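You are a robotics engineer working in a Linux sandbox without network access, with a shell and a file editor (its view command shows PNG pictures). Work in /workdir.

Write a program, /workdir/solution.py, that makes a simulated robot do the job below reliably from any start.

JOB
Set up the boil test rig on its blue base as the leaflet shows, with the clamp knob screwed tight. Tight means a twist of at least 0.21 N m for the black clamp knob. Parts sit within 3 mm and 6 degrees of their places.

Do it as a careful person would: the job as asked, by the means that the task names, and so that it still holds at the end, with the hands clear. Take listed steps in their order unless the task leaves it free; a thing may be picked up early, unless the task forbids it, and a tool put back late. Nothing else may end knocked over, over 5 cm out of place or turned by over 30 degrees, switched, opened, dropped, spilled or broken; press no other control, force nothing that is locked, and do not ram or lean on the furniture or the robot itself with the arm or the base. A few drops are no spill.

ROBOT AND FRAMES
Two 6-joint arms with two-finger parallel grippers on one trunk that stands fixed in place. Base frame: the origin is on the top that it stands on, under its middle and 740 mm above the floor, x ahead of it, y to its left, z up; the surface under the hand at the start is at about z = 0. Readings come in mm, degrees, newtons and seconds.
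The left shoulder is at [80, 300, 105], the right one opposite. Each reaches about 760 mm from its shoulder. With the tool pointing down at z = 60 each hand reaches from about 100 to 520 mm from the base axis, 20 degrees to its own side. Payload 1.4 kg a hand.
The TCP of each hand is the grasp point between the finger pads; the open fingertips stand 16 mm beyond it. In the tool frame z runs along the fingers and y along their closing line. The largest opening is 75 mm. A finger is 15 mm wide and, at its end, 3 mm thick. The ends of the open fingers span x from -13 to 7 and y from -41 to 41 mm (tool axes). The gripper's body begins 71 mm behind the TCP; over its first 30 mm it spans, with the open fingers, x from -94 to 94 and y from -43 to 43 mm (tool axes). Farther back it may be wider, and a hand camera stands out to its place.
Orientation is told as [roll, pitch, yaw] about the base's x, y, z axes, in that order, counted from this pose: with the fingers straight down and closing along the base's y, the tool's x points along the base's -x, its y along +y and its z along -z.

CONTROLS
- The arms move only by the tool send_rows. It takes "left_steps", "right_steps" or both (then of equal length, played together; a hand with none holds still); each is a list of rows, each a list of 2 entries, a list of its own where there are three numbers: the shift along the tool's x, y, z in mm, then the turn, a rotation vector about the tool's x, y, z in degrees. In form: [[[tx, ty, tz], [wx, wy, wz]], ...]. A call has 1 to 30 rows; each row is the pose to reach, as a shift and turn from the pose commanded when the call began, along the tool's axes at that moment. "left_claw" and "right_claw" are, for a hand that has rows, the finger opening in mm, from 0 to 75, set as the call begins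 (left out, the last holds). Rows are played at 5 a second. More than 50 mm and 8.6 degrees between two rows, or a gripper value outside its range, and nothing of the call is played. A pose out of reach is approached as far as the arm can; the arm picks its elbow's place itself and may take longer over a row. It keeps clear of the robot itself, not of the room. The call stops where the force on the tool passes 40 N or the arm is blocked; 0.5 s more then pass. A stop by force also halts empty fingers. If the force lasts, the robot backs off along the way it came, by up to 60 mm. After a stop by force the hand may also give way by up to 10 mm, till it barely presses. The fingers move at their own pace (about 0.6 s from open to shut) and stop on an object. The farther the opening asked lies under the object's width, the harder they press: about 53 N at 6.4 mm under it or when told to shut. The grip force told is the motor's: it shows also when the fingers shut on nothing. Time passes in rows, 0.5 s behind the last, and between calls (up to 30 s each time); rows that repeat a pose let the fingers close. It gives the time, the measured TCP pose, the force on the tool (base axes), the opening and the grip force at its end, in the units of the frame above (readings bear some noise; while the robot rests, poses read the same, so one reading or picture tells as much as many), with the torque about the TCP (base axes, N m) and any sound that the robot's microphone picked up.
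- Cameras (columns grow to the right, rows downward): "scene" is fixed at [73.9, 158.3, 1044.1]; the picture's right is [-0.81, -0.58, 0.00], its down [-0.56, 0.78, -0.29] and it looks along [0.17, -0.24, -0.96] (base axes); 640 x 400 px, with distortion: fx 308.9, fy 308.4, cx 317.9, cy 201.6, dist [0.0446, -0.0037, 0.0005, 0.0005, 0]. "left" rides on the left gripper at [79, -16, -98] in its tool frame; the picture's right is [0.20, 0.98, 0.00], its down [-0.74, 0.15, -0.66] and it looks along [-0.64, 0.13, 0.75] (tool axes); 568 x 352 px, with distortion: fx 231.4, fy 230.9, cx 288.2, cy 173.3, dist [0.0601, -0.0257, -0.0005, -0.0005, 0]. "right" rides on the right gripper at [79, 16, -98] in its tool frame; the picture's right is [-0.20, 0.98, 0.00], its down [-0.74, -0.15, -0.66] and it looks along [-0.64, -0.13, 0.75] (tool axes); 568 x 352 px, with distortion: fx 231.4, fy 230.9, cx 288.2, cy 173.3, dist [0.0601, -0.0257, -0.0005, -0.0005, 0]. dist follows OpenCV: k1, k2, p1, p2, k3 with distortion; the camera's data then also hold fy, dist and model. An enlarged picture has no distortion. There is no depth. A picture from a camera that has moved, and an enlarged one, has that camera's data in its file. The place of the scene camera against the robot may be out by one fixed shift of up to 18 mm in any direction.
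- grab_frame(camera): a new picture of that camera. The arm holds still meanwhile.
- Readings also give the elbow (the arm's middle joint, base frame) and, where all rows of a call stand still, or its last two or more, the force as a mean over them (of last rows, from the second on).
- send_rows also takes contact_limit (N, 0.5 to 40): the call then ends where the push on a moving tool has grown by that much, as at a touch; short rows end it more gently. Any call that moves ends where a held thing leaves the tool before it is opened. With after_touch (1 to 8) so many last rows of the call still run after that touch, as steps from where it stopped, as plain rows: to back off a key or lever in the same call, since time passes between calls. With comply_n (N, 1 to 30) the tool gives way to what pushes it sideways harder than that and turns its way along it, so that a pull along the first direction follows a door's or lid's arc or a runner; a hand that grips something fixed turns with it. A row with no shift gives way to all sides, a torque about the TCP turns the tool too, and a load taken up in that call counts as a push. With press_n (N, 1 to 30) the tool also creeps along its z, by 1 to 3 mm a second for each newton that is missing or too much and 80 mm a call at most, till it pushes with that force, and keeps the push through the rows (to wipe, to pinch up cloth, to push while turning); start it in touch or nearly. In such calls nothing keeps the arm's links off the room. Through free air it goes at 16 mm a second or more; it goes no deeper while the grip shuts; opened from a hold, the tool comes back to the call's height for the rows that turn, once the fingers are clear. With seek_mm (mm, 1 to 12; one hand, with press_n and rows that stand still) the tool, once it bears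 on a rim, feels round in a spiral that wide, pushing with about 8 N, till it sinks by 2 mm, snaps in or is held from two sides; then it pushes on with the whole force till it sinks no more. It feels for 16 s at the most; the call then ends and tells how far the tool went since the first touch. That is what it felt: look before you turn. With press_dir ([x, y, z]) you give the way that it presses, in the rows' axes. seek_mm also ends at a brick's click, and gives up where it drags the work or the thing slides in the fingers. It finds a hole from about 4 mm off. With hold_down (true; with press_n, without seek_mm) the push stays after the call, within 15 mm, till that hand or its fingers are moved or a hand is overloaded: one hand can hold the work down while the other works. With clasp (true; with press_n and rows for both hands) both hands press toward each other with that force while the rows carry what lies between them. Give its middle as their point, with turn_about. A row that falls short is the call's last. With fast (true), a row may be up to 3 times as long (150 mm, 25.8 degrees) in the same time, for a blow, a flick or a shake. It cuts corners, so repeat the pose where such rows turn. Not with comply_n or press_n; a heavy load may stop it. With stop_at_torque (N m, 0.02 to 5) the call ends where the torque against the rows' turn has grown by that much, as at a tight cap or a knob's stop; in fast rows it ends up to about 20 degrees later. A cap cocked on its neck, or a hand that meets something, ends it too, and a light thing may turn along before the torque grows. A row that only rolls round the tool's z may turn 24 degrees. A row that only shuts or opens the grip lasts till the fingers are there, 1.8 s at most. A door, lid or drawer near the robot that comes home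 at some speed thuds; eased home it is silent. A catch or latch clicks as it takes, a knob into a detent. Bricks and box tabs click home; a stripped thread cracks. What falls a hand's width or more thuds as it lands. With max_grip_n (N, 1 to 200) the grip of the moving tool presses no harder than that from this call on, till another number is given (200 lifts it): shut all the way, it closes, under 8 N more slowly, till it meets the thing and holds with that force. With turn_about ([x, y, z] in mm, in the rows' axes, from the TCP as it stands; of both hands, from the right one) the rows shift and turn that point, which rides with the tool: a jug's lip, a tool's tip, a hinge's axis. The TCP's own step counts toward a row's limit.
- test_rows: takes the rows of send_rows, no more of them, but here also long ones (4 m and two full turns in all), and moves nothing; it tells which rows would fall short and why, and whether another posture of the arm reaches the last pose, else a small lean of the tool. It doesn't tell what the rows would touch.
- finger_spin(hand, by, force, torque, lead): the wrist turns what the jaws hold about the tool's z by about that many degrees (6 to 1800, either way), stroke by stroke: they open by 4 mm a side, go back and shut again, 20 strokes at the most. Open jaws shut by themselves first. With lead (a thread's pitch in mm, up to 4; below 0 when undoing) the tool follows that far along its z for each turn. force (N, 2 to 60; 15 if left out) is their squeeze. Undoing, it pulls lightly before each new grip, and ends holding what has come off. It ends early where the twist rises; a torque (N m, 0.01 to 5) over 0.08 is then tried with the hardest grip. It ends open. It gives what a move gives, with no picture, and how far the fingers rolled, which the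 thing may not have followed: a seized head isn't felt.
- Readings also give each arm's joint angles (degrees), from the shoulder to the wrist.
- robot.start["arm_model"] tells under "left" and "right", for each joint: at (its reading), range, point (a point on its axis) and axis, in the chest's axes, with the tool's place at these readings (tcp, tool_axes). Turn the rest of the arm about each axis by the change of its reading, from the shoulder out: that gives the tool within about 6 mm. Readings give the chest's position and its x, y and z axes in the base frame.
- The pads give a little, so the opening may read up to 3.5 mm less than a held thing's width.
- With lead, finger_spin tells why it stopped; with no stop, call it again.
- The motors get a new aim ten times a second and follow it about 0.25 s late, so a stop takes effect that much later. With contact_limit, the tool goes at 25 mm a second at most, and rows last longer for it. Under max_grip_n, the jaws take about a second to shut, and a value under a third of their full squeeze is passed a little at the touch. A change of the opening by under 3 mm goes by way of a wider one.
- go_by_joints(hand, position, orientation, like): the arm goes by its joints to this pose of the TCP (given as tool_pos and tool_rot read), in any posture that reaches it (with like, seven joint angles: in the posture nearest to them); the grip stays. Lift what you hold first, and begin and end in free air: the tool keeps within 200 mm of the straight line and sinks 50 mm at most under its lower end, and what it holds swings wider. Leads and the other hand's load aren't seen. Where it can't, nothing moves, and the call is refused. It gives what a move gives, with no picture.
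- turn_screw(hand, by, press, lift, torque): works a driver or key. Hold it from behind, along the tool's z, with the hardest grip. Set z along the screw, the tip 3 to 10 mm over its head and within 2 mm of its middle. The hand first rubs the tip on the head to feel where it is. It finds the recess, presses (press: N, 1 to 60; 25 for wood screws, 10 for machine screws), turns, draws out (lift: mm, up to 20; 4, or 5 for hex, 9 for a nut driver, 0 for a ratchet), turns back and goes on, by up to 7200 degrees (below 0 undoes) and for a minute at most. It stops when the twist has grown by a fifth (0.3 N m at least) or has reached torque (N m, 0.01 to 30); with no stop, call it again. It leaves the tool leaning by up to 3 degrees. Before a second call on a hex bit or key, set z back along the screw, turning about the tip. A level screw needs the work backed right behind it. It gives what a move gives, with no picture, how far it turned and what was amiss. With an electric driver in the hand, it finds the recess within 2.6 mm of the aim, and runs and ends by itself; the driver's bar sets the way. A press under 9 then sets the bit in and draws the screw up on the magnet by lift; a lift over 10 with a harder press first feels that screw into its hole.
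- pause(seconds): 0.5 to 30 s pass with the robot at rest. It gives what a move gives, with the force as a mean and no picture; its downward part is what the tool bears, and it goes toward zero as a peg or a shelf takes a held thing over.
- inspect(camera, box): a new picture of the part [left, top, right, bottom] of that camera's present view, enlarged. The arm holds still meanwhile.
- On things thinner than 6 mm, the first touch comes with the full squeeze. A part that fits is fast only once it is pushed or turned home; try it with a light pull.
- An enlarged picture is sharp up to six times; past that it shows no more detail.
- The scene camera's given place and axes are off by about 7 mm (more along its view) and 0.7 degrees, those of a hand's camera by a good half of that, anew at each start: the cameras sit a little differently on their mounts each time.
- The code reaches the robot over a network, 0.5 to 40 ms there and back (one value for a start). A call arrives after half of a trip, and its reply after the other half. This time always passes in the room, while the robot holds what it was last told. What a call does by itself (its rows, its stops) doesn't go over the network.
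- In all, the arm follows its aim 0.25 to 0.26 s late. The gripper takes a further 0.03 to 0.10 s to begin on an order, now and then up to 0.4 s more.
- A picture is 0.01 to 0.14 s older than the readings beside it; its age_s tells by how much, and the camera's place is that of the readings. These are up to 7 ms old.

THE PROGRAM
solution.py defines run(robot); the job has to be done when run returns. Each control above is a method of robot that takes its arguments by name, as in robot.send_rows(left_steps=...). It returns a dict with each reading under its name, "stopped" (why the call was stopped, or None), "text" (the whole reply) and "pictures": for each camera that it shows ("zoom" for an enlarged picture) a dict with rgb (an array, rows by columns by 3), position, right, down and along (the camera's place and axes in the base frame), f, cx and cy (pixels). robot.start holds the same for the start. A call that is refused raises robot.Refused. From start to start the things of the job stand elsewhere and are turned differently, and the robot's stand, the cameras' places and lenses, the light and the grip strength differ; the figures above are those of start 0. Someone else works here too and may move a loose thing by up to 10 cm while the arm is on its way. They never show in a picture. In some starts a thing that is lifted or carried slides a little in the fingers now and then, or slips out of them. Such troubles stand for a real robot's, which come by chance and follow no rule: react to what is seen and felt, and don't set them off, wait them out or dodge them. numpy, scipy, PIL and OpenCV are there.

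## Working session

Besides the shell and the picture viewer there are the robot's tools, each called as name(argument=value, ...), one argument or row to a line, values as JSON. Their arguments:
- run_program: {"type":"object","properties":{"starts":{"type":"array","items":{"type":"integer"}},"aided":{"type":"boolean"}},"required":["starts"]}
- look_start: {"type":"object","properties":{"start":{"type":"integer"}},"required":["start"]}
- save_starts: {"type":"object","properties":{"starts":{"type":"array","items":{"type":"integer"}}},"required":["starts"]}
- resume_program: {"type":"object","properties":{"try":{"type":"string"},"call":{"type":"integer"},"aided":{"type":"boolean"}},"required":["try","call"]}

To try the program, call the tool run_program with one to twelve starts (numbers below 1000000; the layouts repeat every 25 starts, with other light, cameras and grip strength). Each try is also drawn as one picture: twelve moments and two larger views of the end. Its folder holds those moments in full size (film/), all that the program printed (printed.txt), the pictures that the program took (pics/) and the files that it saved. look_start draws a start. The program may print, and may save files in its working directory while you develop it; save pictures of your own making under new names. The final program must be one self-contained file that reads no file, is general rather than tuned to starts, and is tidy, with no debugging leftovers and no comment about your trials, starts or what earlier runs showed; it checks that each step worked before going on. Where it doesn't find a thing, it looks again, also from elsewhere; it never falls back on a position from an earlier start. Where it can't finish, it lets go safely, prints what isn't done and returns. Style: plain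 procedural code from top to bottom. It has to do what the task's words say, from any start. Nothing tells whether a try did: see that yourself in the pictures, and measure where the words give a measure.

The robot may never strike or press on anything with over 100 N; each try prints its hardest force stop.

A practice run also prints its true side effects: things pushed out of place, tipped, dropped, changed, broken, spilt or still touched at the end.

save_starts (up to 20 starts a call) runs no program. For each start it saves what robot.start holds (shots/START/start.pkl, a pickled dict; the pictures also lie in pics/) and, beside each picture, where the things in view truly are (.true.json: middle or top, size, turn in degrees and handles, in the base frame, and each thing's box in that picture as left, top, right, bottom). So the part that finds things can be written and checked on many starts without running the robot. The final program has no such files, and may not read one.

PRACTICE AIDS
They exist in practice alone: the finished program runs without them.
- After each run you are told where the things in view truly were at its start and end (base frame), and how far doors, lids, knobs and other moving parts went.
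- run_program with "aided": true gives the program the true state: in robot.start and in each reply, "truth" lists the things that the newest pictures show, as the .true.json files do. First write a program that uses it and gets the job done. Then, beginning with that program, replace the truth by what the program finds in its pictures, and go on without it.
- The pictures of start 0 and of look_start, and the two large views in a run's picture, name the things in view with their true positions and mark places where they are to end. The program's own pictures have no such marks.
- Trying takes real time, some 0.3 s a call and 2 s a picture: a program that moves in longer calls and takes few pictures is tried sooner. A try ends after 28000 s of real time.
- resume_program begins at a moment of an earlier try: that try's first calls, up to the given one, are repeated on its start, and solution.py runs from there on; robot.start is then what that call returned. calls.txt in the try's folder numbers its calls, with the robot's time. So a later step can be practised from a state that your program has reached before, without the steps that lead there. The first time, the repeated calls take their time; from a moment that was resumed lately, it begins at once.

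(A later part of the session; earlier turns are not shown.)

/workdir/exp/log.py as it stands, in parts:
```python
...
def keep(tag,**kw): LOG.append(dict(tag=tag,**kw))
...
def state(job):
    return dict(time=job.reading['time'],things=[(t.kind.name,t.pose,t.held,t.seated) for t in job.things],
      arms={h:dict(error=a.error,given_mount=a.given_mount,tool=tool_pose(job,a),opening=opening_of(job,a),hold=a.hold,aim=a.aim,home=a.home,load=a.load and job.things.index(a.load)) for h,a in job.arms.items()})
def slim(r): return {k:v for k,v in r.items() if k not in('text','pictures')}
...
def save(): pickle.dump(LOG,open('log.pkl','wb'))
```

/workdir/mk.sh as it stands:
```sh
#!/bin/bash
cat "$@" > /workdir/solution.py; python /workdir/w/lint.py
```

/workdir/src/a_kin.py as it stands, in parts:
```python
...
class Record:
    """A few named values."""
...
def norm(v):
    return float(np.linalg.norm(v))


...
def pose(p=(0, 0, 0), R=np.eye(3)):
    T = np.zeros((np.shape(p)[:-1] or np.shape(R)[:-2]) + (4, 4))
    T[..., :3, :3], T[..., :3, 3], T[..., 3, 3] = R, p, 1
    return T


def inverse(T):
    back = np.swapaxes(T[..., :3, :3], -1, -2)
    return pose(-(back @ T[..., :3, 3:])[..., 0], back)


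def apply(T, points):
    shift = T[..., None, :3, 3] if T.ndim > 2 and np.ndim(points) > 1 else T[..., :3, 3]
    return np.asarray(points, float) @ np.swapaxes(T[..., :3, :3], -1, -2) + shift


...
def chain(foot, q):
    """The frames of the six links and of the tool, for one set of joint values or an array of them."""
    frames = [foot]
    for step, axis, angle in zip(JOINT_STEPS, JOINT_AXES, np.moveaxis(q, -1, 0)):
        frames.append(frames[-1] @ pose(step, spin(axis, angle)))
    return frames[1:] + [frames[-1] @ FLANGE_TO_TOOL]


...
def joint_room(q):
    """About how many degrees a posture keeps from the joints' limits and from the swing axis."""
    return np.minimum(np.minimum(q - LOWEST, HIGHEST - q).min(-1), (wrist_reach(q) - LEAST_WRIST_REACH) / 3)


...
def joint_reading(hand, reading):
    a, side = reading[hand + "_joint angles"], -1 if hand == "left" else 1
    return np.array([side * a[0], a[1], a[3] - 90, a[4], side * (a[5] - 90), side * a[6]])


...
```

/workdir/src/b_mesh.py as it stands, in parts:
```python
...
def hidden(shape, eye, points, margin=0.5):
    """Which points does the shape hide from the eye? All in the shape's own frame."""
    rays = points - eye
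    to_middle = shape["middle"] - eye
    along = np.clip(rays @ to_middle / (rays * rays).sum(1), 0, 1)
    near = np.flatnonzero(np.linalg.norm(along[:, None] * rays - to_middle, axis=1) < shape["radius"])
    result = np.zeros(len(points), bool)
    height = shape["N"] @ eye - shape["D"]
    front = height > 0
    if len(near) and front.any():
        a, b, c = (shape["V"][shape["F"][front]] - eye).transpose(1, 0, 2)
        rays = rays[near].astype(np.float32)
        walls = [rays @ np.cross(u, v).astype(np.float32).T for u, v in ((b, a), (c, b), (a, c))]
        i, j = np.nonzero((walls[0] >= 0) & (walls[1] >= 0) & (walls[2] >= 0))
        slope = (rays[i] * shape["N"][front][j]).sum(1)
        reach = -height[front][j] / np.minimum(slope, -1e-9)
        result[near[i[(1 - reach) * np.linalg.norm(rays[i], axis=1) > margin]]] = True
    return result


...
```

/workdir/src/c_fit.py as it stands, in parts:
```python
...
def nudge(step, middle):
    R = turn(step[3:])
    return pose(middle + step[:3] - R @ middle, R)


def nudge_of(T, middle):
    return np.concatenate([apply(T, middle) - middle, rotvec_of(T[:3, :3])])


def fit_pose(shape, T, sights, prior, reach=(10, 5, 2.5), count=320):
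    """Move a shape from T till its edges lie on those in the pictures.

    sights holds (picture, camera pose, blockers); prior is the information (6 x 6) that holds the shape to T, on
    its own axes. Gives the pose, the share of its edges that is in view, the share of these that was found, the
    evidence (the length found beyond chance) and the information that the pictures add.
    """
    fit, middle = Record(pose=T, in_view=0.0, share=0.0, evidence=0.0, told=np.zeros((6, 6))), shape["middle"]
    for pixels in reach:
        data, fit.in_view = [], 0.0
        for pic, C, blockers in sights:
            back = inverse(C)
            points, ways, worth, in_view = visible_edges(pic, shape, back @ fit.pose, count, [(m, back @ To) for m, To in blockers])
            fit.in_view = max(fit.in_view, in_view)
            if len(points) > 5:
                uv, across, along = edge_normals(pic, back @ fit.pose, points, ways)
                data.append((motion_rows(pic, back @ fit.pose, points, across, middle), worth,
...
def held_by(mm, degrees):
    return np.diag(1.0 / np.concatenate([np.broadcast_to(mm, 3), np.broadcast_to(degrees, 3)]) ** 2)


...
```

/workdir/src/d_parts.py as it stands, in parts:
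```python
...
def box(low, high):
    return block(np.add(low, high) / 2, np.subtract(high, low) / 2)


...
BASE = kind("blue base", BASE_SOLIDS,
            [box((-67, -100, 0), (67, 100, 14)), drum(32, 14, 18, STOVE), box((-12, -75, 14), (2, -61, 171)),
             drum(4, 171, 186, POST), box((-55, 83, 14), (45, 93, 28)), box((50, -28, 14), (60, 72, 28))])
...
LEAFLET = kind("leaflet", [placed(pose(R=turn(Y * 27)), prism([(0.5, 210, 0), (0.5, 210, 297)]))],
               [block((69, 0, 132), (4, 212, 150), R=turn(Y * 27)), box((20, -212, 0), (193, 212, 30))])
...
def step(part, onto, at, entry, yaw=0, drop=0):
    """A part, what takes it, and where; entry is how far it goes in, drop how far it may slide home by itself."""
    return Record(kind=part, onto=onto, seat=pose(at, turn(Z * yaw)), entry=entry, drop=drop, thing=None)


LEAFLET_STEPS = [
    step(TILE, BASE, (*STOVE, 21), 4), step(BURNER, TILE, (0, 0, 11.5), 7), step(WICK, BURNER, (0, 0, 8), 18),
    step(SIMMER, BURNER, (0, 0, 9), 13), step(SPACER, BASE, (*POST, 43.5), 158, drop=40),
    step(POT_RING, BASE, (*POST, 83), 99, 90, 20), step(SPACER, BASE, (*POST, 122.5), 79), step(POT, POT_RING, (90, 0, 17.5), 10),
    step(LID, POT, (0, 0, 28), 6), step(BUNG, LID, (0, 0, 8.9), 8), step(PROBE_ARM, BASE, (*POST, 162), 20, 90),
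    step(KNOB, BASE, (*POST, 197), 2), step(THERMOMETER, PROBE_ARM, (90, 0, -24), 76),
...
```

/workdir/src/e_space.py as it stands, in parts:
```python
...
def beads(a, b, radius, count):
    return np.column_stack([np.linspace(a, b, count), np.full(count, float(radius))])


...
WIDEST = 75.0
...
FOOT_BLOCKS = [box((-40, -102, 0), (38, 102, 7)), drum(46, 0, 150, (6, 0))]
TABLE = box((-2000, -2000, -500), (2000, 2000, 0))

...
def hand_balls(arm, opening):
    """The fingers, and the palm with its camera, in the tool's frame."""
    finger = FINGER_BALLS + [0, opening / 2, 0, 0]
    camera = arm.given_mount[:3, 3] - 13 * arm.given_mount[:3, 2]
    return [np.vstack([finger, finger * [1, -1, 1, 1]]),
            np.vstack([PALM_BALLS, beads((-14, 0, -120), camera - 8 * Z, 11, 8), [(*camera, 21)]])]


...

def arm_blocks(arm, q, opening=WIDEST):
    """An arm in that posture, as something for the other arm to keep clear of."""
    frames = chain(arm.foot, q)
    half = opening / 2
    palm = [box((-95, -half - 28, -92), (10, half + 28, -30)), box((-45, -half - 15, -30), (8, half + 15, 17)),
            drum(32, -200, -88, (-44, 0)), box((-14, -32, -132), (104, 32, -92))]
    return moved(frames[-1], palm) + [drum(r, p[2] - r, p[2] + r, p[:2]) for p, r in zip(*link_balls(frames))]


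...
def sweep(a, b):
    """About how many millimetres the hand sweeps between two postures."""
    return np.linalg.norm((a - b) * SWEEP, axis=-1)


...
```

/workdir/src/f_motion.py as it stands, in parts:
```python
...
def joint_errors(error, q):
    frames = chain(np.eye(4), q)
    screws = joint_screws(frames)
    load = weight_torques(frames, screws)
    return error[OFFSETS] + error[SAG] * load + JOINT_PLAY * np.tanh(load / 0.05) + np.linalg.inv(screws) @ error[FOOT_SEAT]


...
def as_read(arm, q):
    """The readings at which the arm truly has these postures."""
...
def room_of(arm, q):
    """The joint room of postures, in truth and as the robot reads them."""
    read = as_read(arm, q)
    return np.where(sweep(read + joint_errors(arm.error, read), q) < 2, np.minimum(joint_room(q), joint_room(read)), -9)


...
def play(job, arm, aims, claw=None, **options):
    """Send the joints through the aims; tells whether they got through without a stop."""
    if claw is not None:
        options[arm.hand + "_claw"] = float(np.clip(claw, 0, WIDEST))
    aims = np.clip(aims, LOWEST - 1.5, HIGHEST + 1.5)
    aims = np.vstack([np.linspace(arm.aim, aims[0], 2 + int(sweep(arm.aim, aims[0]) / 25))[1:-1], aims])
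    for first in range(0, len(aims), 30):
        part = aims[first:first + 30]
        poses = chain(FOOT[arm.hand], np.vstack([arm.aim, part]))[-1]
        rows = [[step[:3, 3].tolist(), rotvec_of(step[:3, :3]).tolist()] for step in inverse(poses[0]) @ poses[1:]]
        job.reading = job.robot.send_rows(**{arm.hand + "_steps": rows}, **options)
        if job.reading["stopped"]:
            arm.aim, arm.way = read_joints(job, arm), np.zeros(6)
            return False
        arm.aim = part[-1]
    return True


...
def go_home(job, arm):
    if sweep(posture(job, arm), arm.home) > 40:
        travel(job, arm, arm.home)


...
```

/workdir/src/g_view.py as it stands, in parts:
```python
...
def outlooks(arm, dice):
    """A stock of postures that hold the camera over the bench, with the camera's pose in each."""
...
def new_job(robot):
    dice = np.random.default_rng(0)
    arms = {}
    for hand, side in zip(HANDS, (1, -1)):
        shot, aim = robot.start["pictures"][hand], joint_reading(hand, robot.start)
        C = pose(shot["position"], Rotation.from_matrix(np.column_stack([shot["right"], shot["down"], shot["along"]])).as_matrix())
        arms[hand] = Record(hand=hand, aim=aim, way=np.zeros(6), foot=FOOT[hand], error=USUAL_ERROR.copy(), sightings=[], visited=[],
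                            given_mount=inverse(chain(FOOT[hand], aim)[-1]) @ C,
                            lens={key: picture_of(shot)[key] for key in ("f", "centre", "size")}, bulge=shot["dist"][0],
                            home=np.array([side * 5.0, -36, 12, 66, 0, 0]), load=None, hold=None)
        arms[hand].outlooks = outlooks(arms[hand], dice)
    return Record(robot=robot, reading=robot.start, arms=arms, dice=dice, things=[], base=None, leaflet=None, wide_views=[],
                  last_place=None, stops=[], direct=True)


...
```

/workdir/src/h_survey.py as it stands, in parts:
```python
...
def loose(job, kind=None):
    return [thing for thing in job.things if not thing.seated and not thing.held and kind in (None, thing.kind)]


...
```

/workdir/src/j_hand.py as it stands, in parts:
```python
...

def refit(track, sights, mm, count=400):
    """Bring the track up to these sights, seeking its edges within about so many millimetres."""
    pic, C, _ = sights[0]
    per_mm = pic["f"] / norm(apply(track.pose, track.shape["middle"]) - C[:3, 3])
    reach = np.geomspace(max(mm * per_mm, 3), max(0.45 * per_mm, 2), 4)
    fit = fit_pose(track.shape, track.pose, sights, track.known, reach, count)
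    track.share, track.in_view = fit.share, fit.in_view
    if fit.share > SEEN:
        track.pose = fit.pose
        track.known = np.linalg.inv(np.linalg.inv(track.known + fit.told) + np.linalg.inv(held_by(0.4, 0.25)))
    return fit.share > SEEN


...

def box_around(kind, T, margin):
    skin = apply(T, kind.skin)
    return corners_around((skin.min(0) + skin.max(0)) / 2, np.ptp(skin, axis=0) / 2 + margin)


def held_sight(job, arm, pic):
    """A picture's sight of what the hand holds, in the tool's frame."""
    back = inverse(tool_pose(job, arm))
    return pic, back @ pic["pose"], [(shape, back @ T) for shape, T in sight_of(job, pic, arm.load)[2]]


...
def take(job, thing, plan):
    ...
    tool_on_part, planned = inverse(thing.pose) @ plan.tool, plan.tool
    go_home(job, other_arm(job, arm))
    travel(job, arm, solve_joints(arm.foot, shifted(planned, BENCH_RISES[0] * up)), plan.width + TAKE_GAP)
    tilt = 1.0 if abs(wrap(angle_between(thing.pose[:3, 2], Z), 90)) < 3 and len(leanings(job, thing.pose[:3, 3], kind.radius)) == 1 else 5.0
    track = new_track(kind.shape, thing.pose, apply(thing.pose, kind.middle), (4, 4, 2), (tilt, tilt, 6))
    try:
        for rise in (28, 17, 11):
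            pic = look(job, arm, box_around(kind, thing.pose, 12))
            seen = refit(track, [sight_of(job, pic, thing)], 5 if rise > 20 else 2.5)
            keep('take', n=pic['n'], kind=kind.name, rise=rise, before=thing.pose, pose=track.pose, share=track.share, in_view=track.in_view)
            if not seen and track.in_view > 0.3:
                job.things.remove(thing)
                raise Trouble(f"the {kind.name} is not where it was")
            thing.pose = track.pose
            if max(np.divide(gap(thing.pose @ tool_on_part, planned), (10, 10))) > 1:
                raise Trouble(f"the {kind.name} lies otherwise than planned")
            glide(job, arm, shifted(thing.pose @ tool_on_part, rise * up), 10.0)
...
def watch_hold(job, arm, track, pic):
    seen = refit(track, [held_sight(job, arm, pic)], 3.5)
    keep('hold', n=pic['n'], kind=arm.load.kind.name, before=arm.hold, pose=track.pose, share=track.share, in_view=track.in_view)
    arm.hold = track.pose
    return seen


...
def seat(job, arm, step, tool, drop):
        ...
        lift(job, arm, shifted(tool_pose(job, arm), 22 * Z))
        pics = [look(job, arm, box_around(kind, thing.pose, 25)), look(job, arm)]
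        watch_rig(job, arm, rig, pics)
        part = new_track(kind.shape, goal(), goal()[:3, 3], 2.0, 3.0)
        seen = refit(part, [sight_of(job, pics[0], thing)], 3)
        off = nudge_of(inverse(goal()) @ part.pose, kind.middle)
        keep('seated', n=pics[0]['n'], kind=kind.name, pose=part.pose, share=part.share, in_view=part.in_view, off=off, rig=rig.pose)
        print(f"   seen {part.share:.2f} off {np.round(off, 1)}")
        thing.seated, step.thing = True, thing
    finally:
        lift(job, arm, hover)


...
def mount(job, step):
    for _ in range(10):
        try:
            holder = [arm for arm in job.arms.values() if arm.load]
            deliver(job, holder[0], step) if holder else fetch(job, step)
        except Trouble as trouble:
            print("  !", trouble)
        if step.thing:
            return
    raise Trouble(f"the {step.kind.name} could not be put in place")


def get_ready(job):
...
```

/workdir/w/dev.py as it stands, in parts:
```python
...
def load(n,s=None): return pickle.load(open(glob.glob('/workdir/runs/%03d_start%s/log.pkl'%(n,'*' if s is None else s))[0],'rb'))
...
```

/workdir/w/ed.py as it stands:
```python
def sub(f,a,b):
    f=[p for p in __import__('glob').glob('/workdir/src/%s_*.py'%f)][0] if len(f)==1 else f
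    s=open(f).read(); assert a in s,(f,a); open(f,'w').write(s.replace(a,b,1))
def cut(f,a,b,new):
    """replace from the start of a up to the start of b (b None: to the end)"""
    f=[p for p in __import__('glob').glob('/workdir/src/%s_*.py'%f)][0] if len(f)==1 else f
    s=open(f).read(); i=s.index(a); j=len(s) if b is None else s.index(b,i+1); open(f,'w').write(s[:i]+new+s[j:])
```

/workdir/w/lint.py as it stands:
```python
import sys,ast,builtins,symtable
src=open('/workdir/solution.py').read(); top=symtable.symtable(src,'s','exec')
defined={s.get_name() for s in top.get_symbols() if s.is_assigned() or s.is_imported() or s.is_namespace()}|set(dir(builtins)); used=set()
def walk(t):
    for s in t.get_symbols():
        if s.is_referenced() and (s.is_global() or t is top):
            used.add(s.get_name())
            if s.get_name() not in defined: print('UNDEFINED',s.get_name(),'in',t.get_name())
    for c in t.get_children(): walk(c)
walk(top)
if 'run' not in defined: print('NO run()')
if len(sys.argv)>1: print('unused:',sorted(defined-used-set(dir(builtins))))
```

```bash
cd /workdir && cat w/ed.py
cat > w/p1.py <<'E'
exec(open('/workdir/w/ed.py').read())
sub('c','''def fit_pose(shape, T, sights, prior, reach=(10, 5, 2.5), count=320):
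    """Move a shape from T till''','''def fit_pose(shape, T, sights, prior, reach=(10, 5, 2.5), count=320, start=np.zeros(6)):
    """Move a shape from T, nudged by start, till''')
sub('c','''    fit, middle = Record(pose=T, in_view=0.0, share=0.0, evidence=0.0, told=np.zeros((6, 6))), shape["middle"]
''','''    middle = shape["middle"]
    fit = Record(pose=T @ nudge(start, middle), in_view=0.0, share=0.0, evidence=0.0, told=np.zeros((6, 6)))
''')
sub('e','''def arm_blocks(''','''def own_clearance(arm, q):
    """How far the hand keeps from the zone round its own foot and shoulder that the robot will not enter."""
    frames = chain(np.eye(4), q)
    back, balls = inverse(frames[-1]), arm.hull
    zone = np.concatenate([apply(back, FOOT_ZONE[:, :3]), apply(back @ frames[1], SHOULDER_ZONE[:, :3])], -2).astype(np.float32)
    squares = (zone ** 2).sum(-1)[..., None] - 2 * zone @ balls[:, :3].T + (balls[:, :3] ** 2).sum(1)
    return ((np.sqrt(np.abs(squares)) - balls[:, 3]).min(-1) - np.r_[FOOT_ZONE[:, 3], SHOULDER_ZONE[:, 3]]).min(-1)


def arm_blocks(''')
sub('e','''TABLE = box(''','''FOOT_ZONE = beads((8, -79, 38), (8, 79, 38), 35, 7)
SHOULDER_ZONE = np.array([(-9, 0, 2, 57), (-14, 0, 45, 52), (-10, 0, 90, 48), (0, 0, 135, 45.0)])
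TABLE = box(''')
sub('f','''    """The joint room of postures, in truth and as the robot reads them."""
    read = as_read(arm, q)
    return np.where(sweep(read + joint_errors(arm.error, read), q) < 2, np.minimum(joint_room(q), joint_room(read)), -9)''',
'''    """The joint room of postures, in truth and as the robot reads them; nearness to its own foot counts as little room."""
    read = as_read(arm, q)
    room = np.min([joint_room(q), joint_room(read), (own_clearance(arm, q) - 2) / 1.5], 0)
    return np.where(sweep(read + joint_errors(arm.error, read), q) < 2, room, -9)''')
sub('f','''        if job.reading["stopped"]:
''','''        if job.reading["stopped"] or "short by" in job.reading["text"]:
''')
sub('g','''        arms[hand].outlooks = outlooks(arms[hand], dice)
''','''        fingers, palm = hand_balls(arms[hand], WIDEST)
        arms[hand].hull = np.vstack([fingers[::3], palm[:-9], palm[-1] - [0, 0, 0, 6]]).astype(np.float32)
        arms[hand].outlooks = outlooks(arms[hand], dice)
''')
sub('g','''last_place=None, stops=[], direct=True)''','''mounted=[], last_place=None, stops=[], direct=True)''')
sub('d',''', drop=drop, thing=None)''',''', drop=drop)''')
cut('j','def refit(','def box_around','''def refit(track, sights, mm, count=400, tries=1):
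    """Bring the track up to these sights, seeking its edges within about so many millimetres, from so many first guesses."""
    pic, C, _ = sights[0]
    middle = track.shape["middle"]
    per_mm = pic["f"] / norm(apply(track.pose, middle) - C[:3, 3])
    reach = np.geomspace(max(mm * per_mm, 3), max(0.5 * per_mm, 2), 4)

    def merit(fit):
        gone = nudge_of(inverse(track.pose) @ fit.pose, middle)
        return fit.share - 0.004 * gone @ track.known @ gone

    starts = SCATTER[:tries] @ np.linalg.cholesky(np.linalg.inv(track.known)).T
    fit = max((fit_pose(track.shape, track.pose, sights, track.known, reach, count, start) for start in starts), key=merit)
    track.share, track.in_view = fit.share, fit.in_view
    if fit.share > SEEN:
        track.pose = fit.pose
        track.known = np.linalg.inv(np.linalg.inv(track.known + fit.told) + np.linalg.inv(held_by(0.4, 0.25)))
    return fit.share > SEEN


SEEN = 0.42
SCATTER = np.vstack([np.zeros(6), np.kron(np.random.default_rng(0).normal(size=(30, 6)), [[1.2], [-1.2]])])


''')
sub('j','''5 if rise > 20 else 2.5)''','''3, tries=17 if rise > 20 else 3)''')
sub('j','''[held_sight(job, arm, pic)], 3.5)''','''[held_sight(job, arm, pic)], 3, tries=9)''')
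sub('j','''thing.seated, step.thing = True, thing''','''thing.seated = True
        if seen:
            thing.pose = job.base.pose @ inverse(rig.pose) @ part.pose
        job.mounted.append(thing)''')
sub('j','''    for _ in range(10):
        try:
            holder''','''    for _ in range(6):
        try:
            holder''')
sub('j','''        if step.thing:
''','''        if len(job.mounted) > LEAFLET_STEPS.index(step):
''')
E
python w/p1.py; cat >> exp/log.py <<'E'
import types
class Counted:
    def __init__(s,robot): s.robot,s.calls,s.start,s.Refused=robot,0,robot.start,robot.Refused
    def __getattr__(s,name):
        def call(**k): s.calls+=1; return getattr(s.robot,name)(**k)
        return call
_KINDS={k.name:k for k in [BASE,LEAFLET]+[st.kind for st in LEAFLET_STEPS]}
def checkpoint(job,name):
    class P(pickle.Pickler):
        def persistent_id(s,o):
            if o is job.robot: return 'robot'
            if o is job.wide_views: return 'none'
            if isinstance(o,Record) and _KINDS.get(getattr(o,'name',None)) is o: return o.name
        def reducer_override(s,o):
            return (types.SimpleNamespace,(),o.__dict__) if isinstance(o,Record) else NotImplemented
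    job.fits=None; job.reading=slim(job.reading)
    with open(f'ck_{name}_{job.robot.calls}.pkl','wb') as f: P(f).dump(job)
def restore(robot,path):
    class U(pickle.Unpickler):
        def persistent_load(s,p): return robot if p=='robot' else [] if p=='none' else _KINDS[p]
        def find_class(s,m,n): return Record if n=='SimpleNamespace' else super().find_class(m,n)
    return U(open(path,'rb')).load()
E
cat > exp/wrap.py <<'E'
def run(robot):
    try: run2(Counted(robot))
    except Trouble as t: print('GAVE UP',t)
    except Exception: print(''.join(traceback.format_exc().splitlines(True)[-7:]))
    finally: save()
E
cat > exp/e12.py <<'E'
def run2(robot):
    job=new_job(robot); get_ready(job)
    print(job.reading['time'],job.base.pose[:2,3],len(loose(job)))
    for i,st in enumerate(LEAFLET_STEPS[:NSTEPS]):
        checkpoint(job,i); mount(job,st)
    checkpoint(job,NSTEPS)
    for a in job.arms.values(): go_home(job,a)
    keep('end',state=state(job))
NSTEPS=11
E
./mk.sh src/[a-j]_*.py exp/log.py exp/wrap.py exp/e12.py; cd w; OMP_NUM_THREADS=1 timeout 500 python v29.py 5 0 2>&1 | tail -40
```

```text
def sub(f,a,b):
    f=[p for p in __import__('glob').glob('/workdir/src/%s_*.py'%f)][0] if len(f)==1 else f
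    s=open(f).read(); assert a in s,(f,a); open(f,'w').write(s.replace(a,b,1))
def cut(f,a,b,new):
    """replace from the start of a up to the start of b (b None: to the end)"""
    f=[p for p in __import__('glob').glob('/workdir/src/%s_*.py'%f)][0] if len(f)==1 else f
    s=open(f).read(); i=s.index(a); j=len(s) if b is None else s.index(b,i+1); open(f,'w').write(s[:i]+new+s[j:])
5 [314  80] heat  l23/3|burne l-30/6|wick l23/3|simme l23/1|space l60/3v20|pot r r23/6 V(3s)|space l45/1|pot l23/0|lid l23/3|bung l23/3|probe r38/5 V(3s)|knob r38/1|therm r-38/2|draft l-23/3|draft r60/2
0 [ 314 -120] heat  l23/3|burne l22/2|wick l23/3|simme l22/1|space l60/3v20|pot r r23/6 V(2s)|space r45/1|pot r23/0|lid l30/3|bung r23/3|probe r-7/8 V(3s)|knob r38/1|therm r-0/3|draft l38/1|draft l38/1
```

run_program(
  starts=[0,5,1],
)

```text
start 0: the program ran to its end; ended at 472 s after 384 calls; force stops 0; side effects: none; picture: runs/024_start0/film.png
truly, at the start (base frame, mm): round heat tile middle [233.0, 276.0, 13.0], turned 110.0 degrees; brass test burner middle [154.0, -109.0, 11.0], turned 177.0 degrees; white wick roll middle [381.0, 236.0, 24.0], turned -36.0 degrees; copper simmer ring middle [138.0, 1.0, 6.0], turned 149.0 degrees; black spacer middle [381.0, -347.0, 39.0], turned 89.0 degrees; black spacer middle [117.0, -229.0, 30.0], turned -166.0 degrees; red pot ring middle [349.0, -508.0, 18.0], turned 90.0 degrees; small test pot middle [121.0, 159.0, 25.0], turned -56.0 degrees; cork lid middle [558.0, 143.0, 9.0], turned -17.0 degrees; orange probe bung middle [473.0, -375.0, 18.0], turned 22.0 degrees; green probe arm middle [81.0, -434.0, 10.0], turned 146.0 degrees; dial thermometer middle [187.0, -318.0, 30.0], turned 59.0 degrees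; draft screen middle [425.0, 55.0, 54.0], turned -90.0 degrees; draft screen middle [425.0, 180.0, 54.0], turned -90.0 degrees; black clamp knob middle [162.0, -167.0, 11.0], turned -24.0 degrees; blue rig base middle [314.0, -120.0, 102.0], turned -90.0 degrees
truly, at the end (base frame, mm): round heat tile middle [310.0, -98.0, 30.0], turned -161.0 degrees; white wick roll middle [310.0, -99.0, 49.0], turned -136.0 degrees; copper simmer ring middle [311.0, -98.0, 50.0], turned 163.0 degrees; black spacer middle [381.0, -347.0, 39.0], turned 89.0 degrees; black spacer middle [309.0, -188.0, 53.0], turned -180.0 degrees; red pot ring middle [349.0, -508.0, 18.0], turned 90.0 degrees; small test pot middle [121.0, 159.0, 25.0], turned -56.0 degrees; cork lid middle [558.0, 143.0, 9.0], turned -17.0 degrees; orange probe bung middle [473.0, -375.0, 18.0], turned 22.0 degrees; green probe arm middle [81.0, -434.0, 10.0], turned 146.0 degrees; dial thermometer middle [187.0, -318.0, 30.0], turned 59.0 degrees; draft screen middle [425.0, 55.0, 54.0], turned -90.0 degrees; draft screen middle [425.0, 180.0, 54.0], turned -90.0 degrees; black clamp knob middle [162.0, -167.0, 11.0], turned -24.0 degrees; blue rig base middle [314.0, -120.0, 102.0], turned -90.0 degrees; boil test rig board middle [344.0, -120.0, 25.0], turned -90.0 degrees
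238.7 [ 313.33 -121.16] 14
247 s heat tile left cost 2.7 direct True
   heat tile: left -0.0 of 0.0, pressed 6.9
   seen 0.75 off [ 0.1 -0.2  0.8 -0.1  0.2 -0.2]
282 s burner left cost 1.5 direct True
   burner: left -1.8 of 0.0, pressed 1.7
   seen 0.68 off [ 0.4  0.3 -0.3 -0.4 -0.4  0.1]
315 s wick left cost 2.7 direct True
   wick: left -2.4 of 0.0, pressed 0.1
   seen 0.79 off [-0.8  0.3 -0.7 -0.8  0.3 -0.1]
361 s simmer ring left cost 1.0 direct True
   simmer ring: left 10.0 of 0.0, pressed 5.1
  ! the simmer ring stopped 10 mm short of its seat
   simmer ring: left -2.4 of 0.0, pressed 3.5
   seen 0.81 off [ 1.1  0.3 -0.2  0.5  0.1  0.3]
417 s spacer left cost 2.9 direct True
  STOP 431.0 ['glide', 'take', 'fetch'] None
  STOP 431.7 ['glide', 'take', 'fetch'] None
  STOP 432.4 ['glide', 'take', 'fetch'] None
  STOP 433.1 ['glide', 'take', 'fetch'] None
  STOP 449.4 ['glide', 'lower', 'seat'] stopped in row 18 (left hand): the held thing left the tool; the commanded pose is now the measured one
  ! the spacer slipped out of the fingers
  ! no place to look from
  ! no place to look from
  ! no place to look from
  ! no place to look from
GAVE UP the spacer could not be put in place

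start 5: the program ran to its end; ended at 668 s after 609 calls; force stops 0; side effects: none; picture: runs/024_start5/film.png
truly, at the start (base frame, mm): round heat tile middle [350.0, 331.0, 16.0], turned 80.0 degrees; brass test burner middle [145.0, 291.0, 11.0], turned 88.0 degrees; white wick roll middle [294.0, 216.0, 24.0], turned -25.0 degrees; copper simmer ring middle [436.0, 90.0, 15.0], turned -110.0 degrees; black spacer middle [195.0, -199.0, 39.0], turned 1.0 degrees; black spacer middle [294.0, -132.0, 39.0], turned -131.0 degrees; red pot ring middle [110.0, 118.0, 10.0], turned -62.0 degrees; small test pot middle [265.0, 490.0, 25.0], turned 175.0 degrees; cork lid middle [510.0, 370.0, 14.0], turned -56.0 degrees; orange probe bung middle [73.0, -153.0, 9.0], turned 37.0 degrees; green probe arm middle [126.0, -45.0, 10.0], turned -42.0 degrees; dial thermometer middle [300.0, -318.0, 21.0], turned -21.0 degrees; draft screen middle [425.0, 255.0, 54.0], turned -90.0 degrees; draft screen middle [425.0, 380.0, 54.0], turned -90.0 degrees; black clamp knob middle [419.0, -311.0, 11.0], turned 154.0 degrees; boil test rig board middle [344.0, 80.0, 25.0], turned -90.0 degrees
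truly, at the end (base frame, mm): round heat tile middle [310.0, 102.0, 30.0], turned 80.0 degrees; brass test burner middle [310.0, 102.0, 42.0], turned -95.0 degrees; copper simmer ring middle [310.0, 102.0, 50.0], turned -111.0 degrees; black spacer middle [309.0, 12.0, 132.0], turned -1.0 degrees; black spacer middle [309.0, 12.0, 53.0], turned -180.0 degrees; red pot ring middle [309.0, 68.0, 90.0], turned -90.0 degrees; small test pot middle [310.0, 103.0, 108.0], turned -5.0 degrees; cork lid middle [310.0, 104.0, 135.0], turned -132.0 degrees; orange probe bung middle [311.0, 104.0, 144.0], turned 97.0 degrees; green probe arm middle [309.0, 56.0, 170.0], turned -90.0 degrees; dial thermometer middle [300.0, -318.0, 21.0], turned -21.0 degrees; draft screen middle [424.0, 255.0, 54.0], turned -90.0 degrees; draft screen middle [424.0, 380.0, 54.0], turned -90.0 degrees; black clamp knob middle [419.0, -311.0, 11.0], turned 154.0 degrees; blue rig base middle [314.0, 80.0, 102.0], turned -90.0 degrees; boil test rig board middle [344.0, 80.0, 25.0], turned -90.0 degrees
141.1 [313.33  78.86] 15
149 s heat tile left cost 2.7 direct True
   heat tile: left -1.0 of 0.0, pressed 5.5
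   seen 0.74 off [-0.8  0.4  0.9 -0.2 -0.1 -0.3]
187 s burner left cost 5.0 direct True
   burner: left -0.9 of 0.0, pressed 4.5
   seen 0.62 off [-1.4 -0.1 -0.6 -1.3 -0.6  0.1]
238 s wick left cost 2.7 direct True
   wick: left -2.5 of 0.0, pressed 2.4
   seen 0.75 off [ 0.   1.5 -0.3  0.3 -1.4 -0.2]
282 s simmer ring left cost 1.3 direct True
   simmer ring: left -1.7 of 0.0, pressed 5.5
   seen 0.82 off [-0.6 -0.  -0.1 -0.9 -0.4  0.3]
322 s spacer left cost 3.1 direct True
   spacer: left 16.5 of 16.0, pressed 2.9
   seen 0.89 off [-0.2 -0.6  0.4  0.8  0.1 -0.1]
372 s pot ring right cost 6.2 direct True
   pot ring: left 23.2 of 20.0, pressed 5.2
  ! the pot ring stopped 23 mm short of its seat
   pot ring: left 20.3 of 20.0, pressed 2.0
   seen 0.79 off [ 0.2  0.  -1.5  0.2  2.2  0.2]
424 s spacer left cost 0.8 direct True
   spacer: left -0.9 of 0.0, pressed 4.0
   seen 0.86 off [-0.2  0.9  0.6  1.7  0.4 -0.3]
470 s pot left cost 0.1 direct True
   pot: left -1.2 of 0.0, pressed 5.1
   seen 0.78 off [-0.4 -0.2  1.2 -0.2  0.5 -0.2]
514 s lid left cost 2.9 direct True
   lid: left -3.0 of 0.0, pressed 3.0
   seen 0.77 off [ 0.4  0.3 -0.8 -0.4  0.3 -0.1]
552 s bung left cost 2.8 direct True
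  STOP 568.1 ['glide', 'take', 'fetch'] None
  STOP 568.8 ['glide', 'take', 'fetch'] None
  STOP 569.5 ['glide', 'take', 'fetch'] None
  STOP 570.3 ['glide', 'take', 'fetch'] None
  STOP 571.0 ['glide', 'take', 'fetch'] None
  ! the fingers missed the bung
585 s bung left cost 2.8 direct True
   bung: left -2.5 of 0.0, pressed 3.0
   seen 0.93 off [ 0.5 -0.7 -0.1 -0.3  0.1 -0. ]
627 s probe arm right cost 1.1 direct True
   probe arm: left -0.5 of 0.0, pressed 5.3
   seen 0.51 off [ 0.9  1.9 -0.9  0.9  2.5  2. ]

start 1: the program ran to its end; ended at 424 s after 384 calls; force stops 0; side effects: none; picture: runs/024_start1/film.png
truly, at the start (base frame, mm): round heat tile middle [138.0, -171.0, 7.0], turned -147.0 degrees; brass test burner middle [187.0, -70.0, 18.0], turned 146.0 degrees; white wick roll middle [296.0, 297.0, 15.0], turned 36.0 degrees; copper simmer ring middle [188.0, 55.0, 13.0], turned 6.0 degrees; black spacer middle [163.0, -264.0, 30.0], turned 116.0 degrees; black spacer middle [381.0, -357.0, 39.0], turned -167.0 degrees; red pot ring middle [442.0, -460.0, 19.0], turned -142.0 degrees; small test pot middle [344.0, 192.0, 34.0], turned -143.0 degrees; cork lid middle [135.0, 213.0, 9.0], turned -13.0 degrees; orange probe bung middle [408.0, -296.0, 18.0], turned -87.0 degrees; green probe arm middle [275.0, -513.0, 14.0], turned 1.0 degrees; dial thermometer middle [450.0, -126.0, 30.0], turned -17.0 degrees; draft screen middle [423.0, 55.0, 54.0], turned -90.0 degrees; draft screen middle [423.0, 180.0, 54.0], turned -90.0 degrees; black clamp knob middle [101.0, -472.0, 11.0], turned -145.0 degrees; blue rig base middle [314.0, -120.0, 102.0], turned -90.0 degrees
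truly, at the end (base frame, mm): black spacer middle [163.0, -264.0, 30.0], turned 116.0 degrees; black spacer middle [309.0, -188.0, 53.0], turned 180.0 degrees; red pot ring middle [448.0, -322.0, 19.0], turned -135.0 degrees; small test pot middle [344.0, 192.0, 34.0], turned -143.0 degrees; cork lid middle [135.0, 213.0, 9.0], turned -13.0 degrees; orange probe bung middle [408.0, -296.0, 18.0], turned -86.0 degrees; green probe arm middle [275.0, -513.0, 14.0], turned 1.0 degrees; dial thermometer middle [450.0, -126.0, 30.0], turned -17.0 degrees; draft screen middle [423.0, 55.0, 54.0], turned -90.0 degrees; draft screen middle [423.0, 180.0, 54.0], turned -90.0 degrees; black clamp knob middle [101.0, -472.0, 11.0], turned -145.0 degrees; boil test rig leaflet middle [608.0, -137.0, 133.0], turned -90.0 degrees; blue rig base middle [314.0, -120.0, 102.0], turned -90.0 degrees; boil test rig board middle [344.0, -120.0, 25.0], turned -90.0 degrees
146.5 [ 314.07 -121.13] 15
150 s heat tile left cost 2.7 direct True
  STOP 164.1 ['glide', 'take', 'fetch'] None
  STOP 164.8 ['glide', 'take', 'fetch'] None
  STOP 165.5 ['glide', 'take', 'fetch'] None
  ! the fingers missed the heat tile
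177 s heat tile left cost 2.7 direct True
  STOP 191.8 ['glide', 'take', 'fetch'] None
   heat tile: left -0.9 of 0.0, pressed 6.4
   seen 0.76 off [-0.6 -0.5  0.4 -0.3 -0.  -0. ]
218 s burner right cost 1.7 direct True
   burner: left -1.6 of 0.0, pressed 5.9
   seen 0.69 off [-0.4 -0.4 -0.5 -0.1  0.5  0. ]
256 s wick left cost 2.7 direct True
   wick: left -2.5 of 0.0, pressed 4.8
   seen 0.79 off [-0.4 -1.1 -0.7 -0.9  0.1 -0.2]
291 s simmer ring left cost 0.9 direct True
   simmer ring: left -1.7 of 0.0, pressed 6.2
   seen 0.86 off [-0.2 -0.4 -0.2 -0.   0.2  0.2]
335 s spacer right cost 3.0 direct True
   spacer: left 19.3 of 20.0, pressed 1.0
   seen 0.90 off [ 0.6 -0.4 -0.5  0.1  0.3 -1.4]
374 s pot ring right cost 6.0 direct False
  STOP 390.8 ['travel', 'set_down', 'deliver'] stopped in row 12 (right hand): the held thing left the tool; the commanded pose is now the measured one
  ! the right arm was stopped on its way: stopped in row 12 (right hand): the held thing left the tool; the commanded pose is now the measured one
  ! the pot ring slipped out of the fingers
there is no way to take the pot ring
  ! the pot ring is out of reach
there is no way to take the pot ring
  ! the pot ring is out of reach
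there is no way to take the pot ring
  ! the pot ring is out of reach
GAVE UP the pot ring could not be put in place
```

```bash
cd /workdir/w && cat > v36.py <<'E'
exec(open('dev.py').read())
import re
for s in (0,5,1):
    L=load(24,s)
    for i,e in enumerate(L):
        if e['tag']=='play' and ('short by' in e['text'] or e['reading']['stopped']):
            l=[x for x in e['text'].split('\n') if 'short by' in x]; h=e['hand']; q=joint_reading(h,e['reading'])
            print(s,i,e['reading']['time'],h,np.round(q),'tcp',np.round(e['tool'][:3,3]),'cam',np.round(apply(e['tool'],[88,-16 if h=='left' else 16,-108])),e['reading'][h+'_grip_width'],l and l[0][-90:])
print(L[i-1]['tag'])
e=[e for e in L if e['tag']=='play' and e['reading']['stopped']][0]; print(e['text'])
E
python v36.py
```

```text
0 421 431.0 left [-86.  21.  22. -14.  -7.  -8.] tcp [ 117. -225.   66.] cam [ 67. -96.  44.] 36.2 m can: row 1 (row 1: the arm would meet the robot's body; short by 5.0 mm and 1.0 degrees)
0 422 431.7 left [-86.  21.  22. -14.  -7.  -8.] tcp [ 117. -225.   66.] cam [ 67. -96.  44.] 36.2  can: row 1 (row 1: the arm would meet the robot's body; short by 10.0 mm and 1.0 degrees)
0 423 432.4 left [-86.  21.  22. -14.  -7.  -8.] tcp [ 117. -225.   66.] cam [ 67. -96.  44.] 36.2  can: row 1 (row 1: the arm would meet the robot's body; short by 11.0 mm and 0.0 degrees)
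0 424 433.1 left [-86.  21.  22. -14.  -7.  -8.] tcp [ 117. -225.   67.] cam [ 67. -96.  44.] 36.2  can: row 1 (row 1: the arm would meet the robot's body; short by 13.0 mm and 0.0 degrees)
0 454 449.4 left [-54.  21.  -3.  -2.  43.  17.] tcp [ 309. -212.  227.] cam [318. -87. 165.] 0.0 []
5 692 568.1 left [-86.  33. -10.  50.  18.  48.] tcp [  73. -152.   42.] cam [149. -53. 105.] 34.6 m can: row 1 (row 1: the arm would meet the robot's body; short by 3.0 mm and 0.0 degrees)
5 693 568.8 left [-86.  33. -10.  50.  18.  48.] tcp [  73. -152.   42.] cam [149. -53. 105.] 34.6 m can: row 1 (row 1: the arm would meet the robot's body; short by 8.0 mm and 0.0 degrees)
5 694 569.5 left [-86.  33. -10.  50.  18.  48.] tcp [  73. -152.   42.] cam [149. -53. 105.] 34.6  can: row 1 (row 1: the arm would meet the robot's body; short by 10.0 mm and 0.0 degrees)
5 695 570.3 left [-86.  33. -10.  50.  18.  48.] tcp [  73. -152.   42.] cam [149. -53. 105.] 34.6  can: row 1 (row 1: the arm would meet the robot's body; short by 13.0 mm and 0.0 degrees)
5 696 571.0 left [-86.  33. -10.  50.  18.  48.] tcp [  73. -152.   42.] cam [149. -53. 105.] 34.6  can: row 1 (row 1: the arm would meet the robot's body; short by 16.0 mm and 0.0 degrees)
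1 99 164.1 left [-81.  44. -28.  58.   1.   9.] tcp [ 137. -172.   34.] cam [124. -59. 115.] 69.1 m can: row 1 (row 1: the arm would meet the robot's body; short by 5.0 mm and 0.0 degrees)
1 100 164.8 left [-81.  44. -28.  58.   1.   9.] tcp [ 137. -172.   34.] cam [124. -59. 115.] 69.1 m can: row 1 (row 1: the arm would meet the robot's body; short by 7.0 mm and 0.0 degrees)
1 101 165.5 left [-81.  44. -28.  58.   1.   9.] tcp [ 137. -172.   33.] cam [124. -58. 114.] 69.1  can: row 1 (row 1: the arm would meet the robot's body; short by 10.0 mm and 0.0 degrees)
1 127 191.8 left [-81.  44. -27.  56.  -0.   8.] tcp [ 139. -172.   30.] cam [121. -59. 111.] 69.0 m can: row 1 (row 1: the arm would meet the robot's body; short by 6.0 mm and 1.0 degrees)
1 447 390.8 right [  9.  14.  -2.  62. -16. -47.] tcp [ 421. -228.  136.] cam [ 332. -319.  194.] 0.4 []
pic
time: 390.8
left_tool_pos: [276.9, 303.1, 276.9]
left_tool_rot: [0.7, -48.0, 0.9]
left_wrist_force: [0.0, 0.3, -0.2]
left_torque: [0.04, -0.01, 0.0]
left_grip_width: 51.9
left_grip_force: 0.0
left_joint angles: [0.2, -35.7, 0.0, 102.7, 65.0, 91.6, 0.8]
left_elbow: [-75.1, 301.1, 318.4]
right_tool_pos: [427.6, -225.6, 130.8]
right_tool_rot: [-1.5, -23.1, 59.0]
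right_wrist_force: [-2.2, -0.9, -1.4]
right_torque: [0.06, 0.02, -0.01]
right_grip_width: 0.4
right_grip_force: 44.6
right_joint angles: [9.0, 13.6, 0.0, 87.8, 62.1, 73.5, -47.3]
right_elbow: [137.5, -285.4, 363.4]
right joints allow a turn about the tool's z of: [170.0, -70.0]
chest position: [-0.0, -0.0, 104.9]
chest axes: [[1.0, 0.0, 0.0], [0.0, 1.0, 0.0], [0.0, 0.0, 1.0]]
heard: thud
stopped in row 12 (right hand): the held thing left the tool; the commanded pose is now the measured one
```

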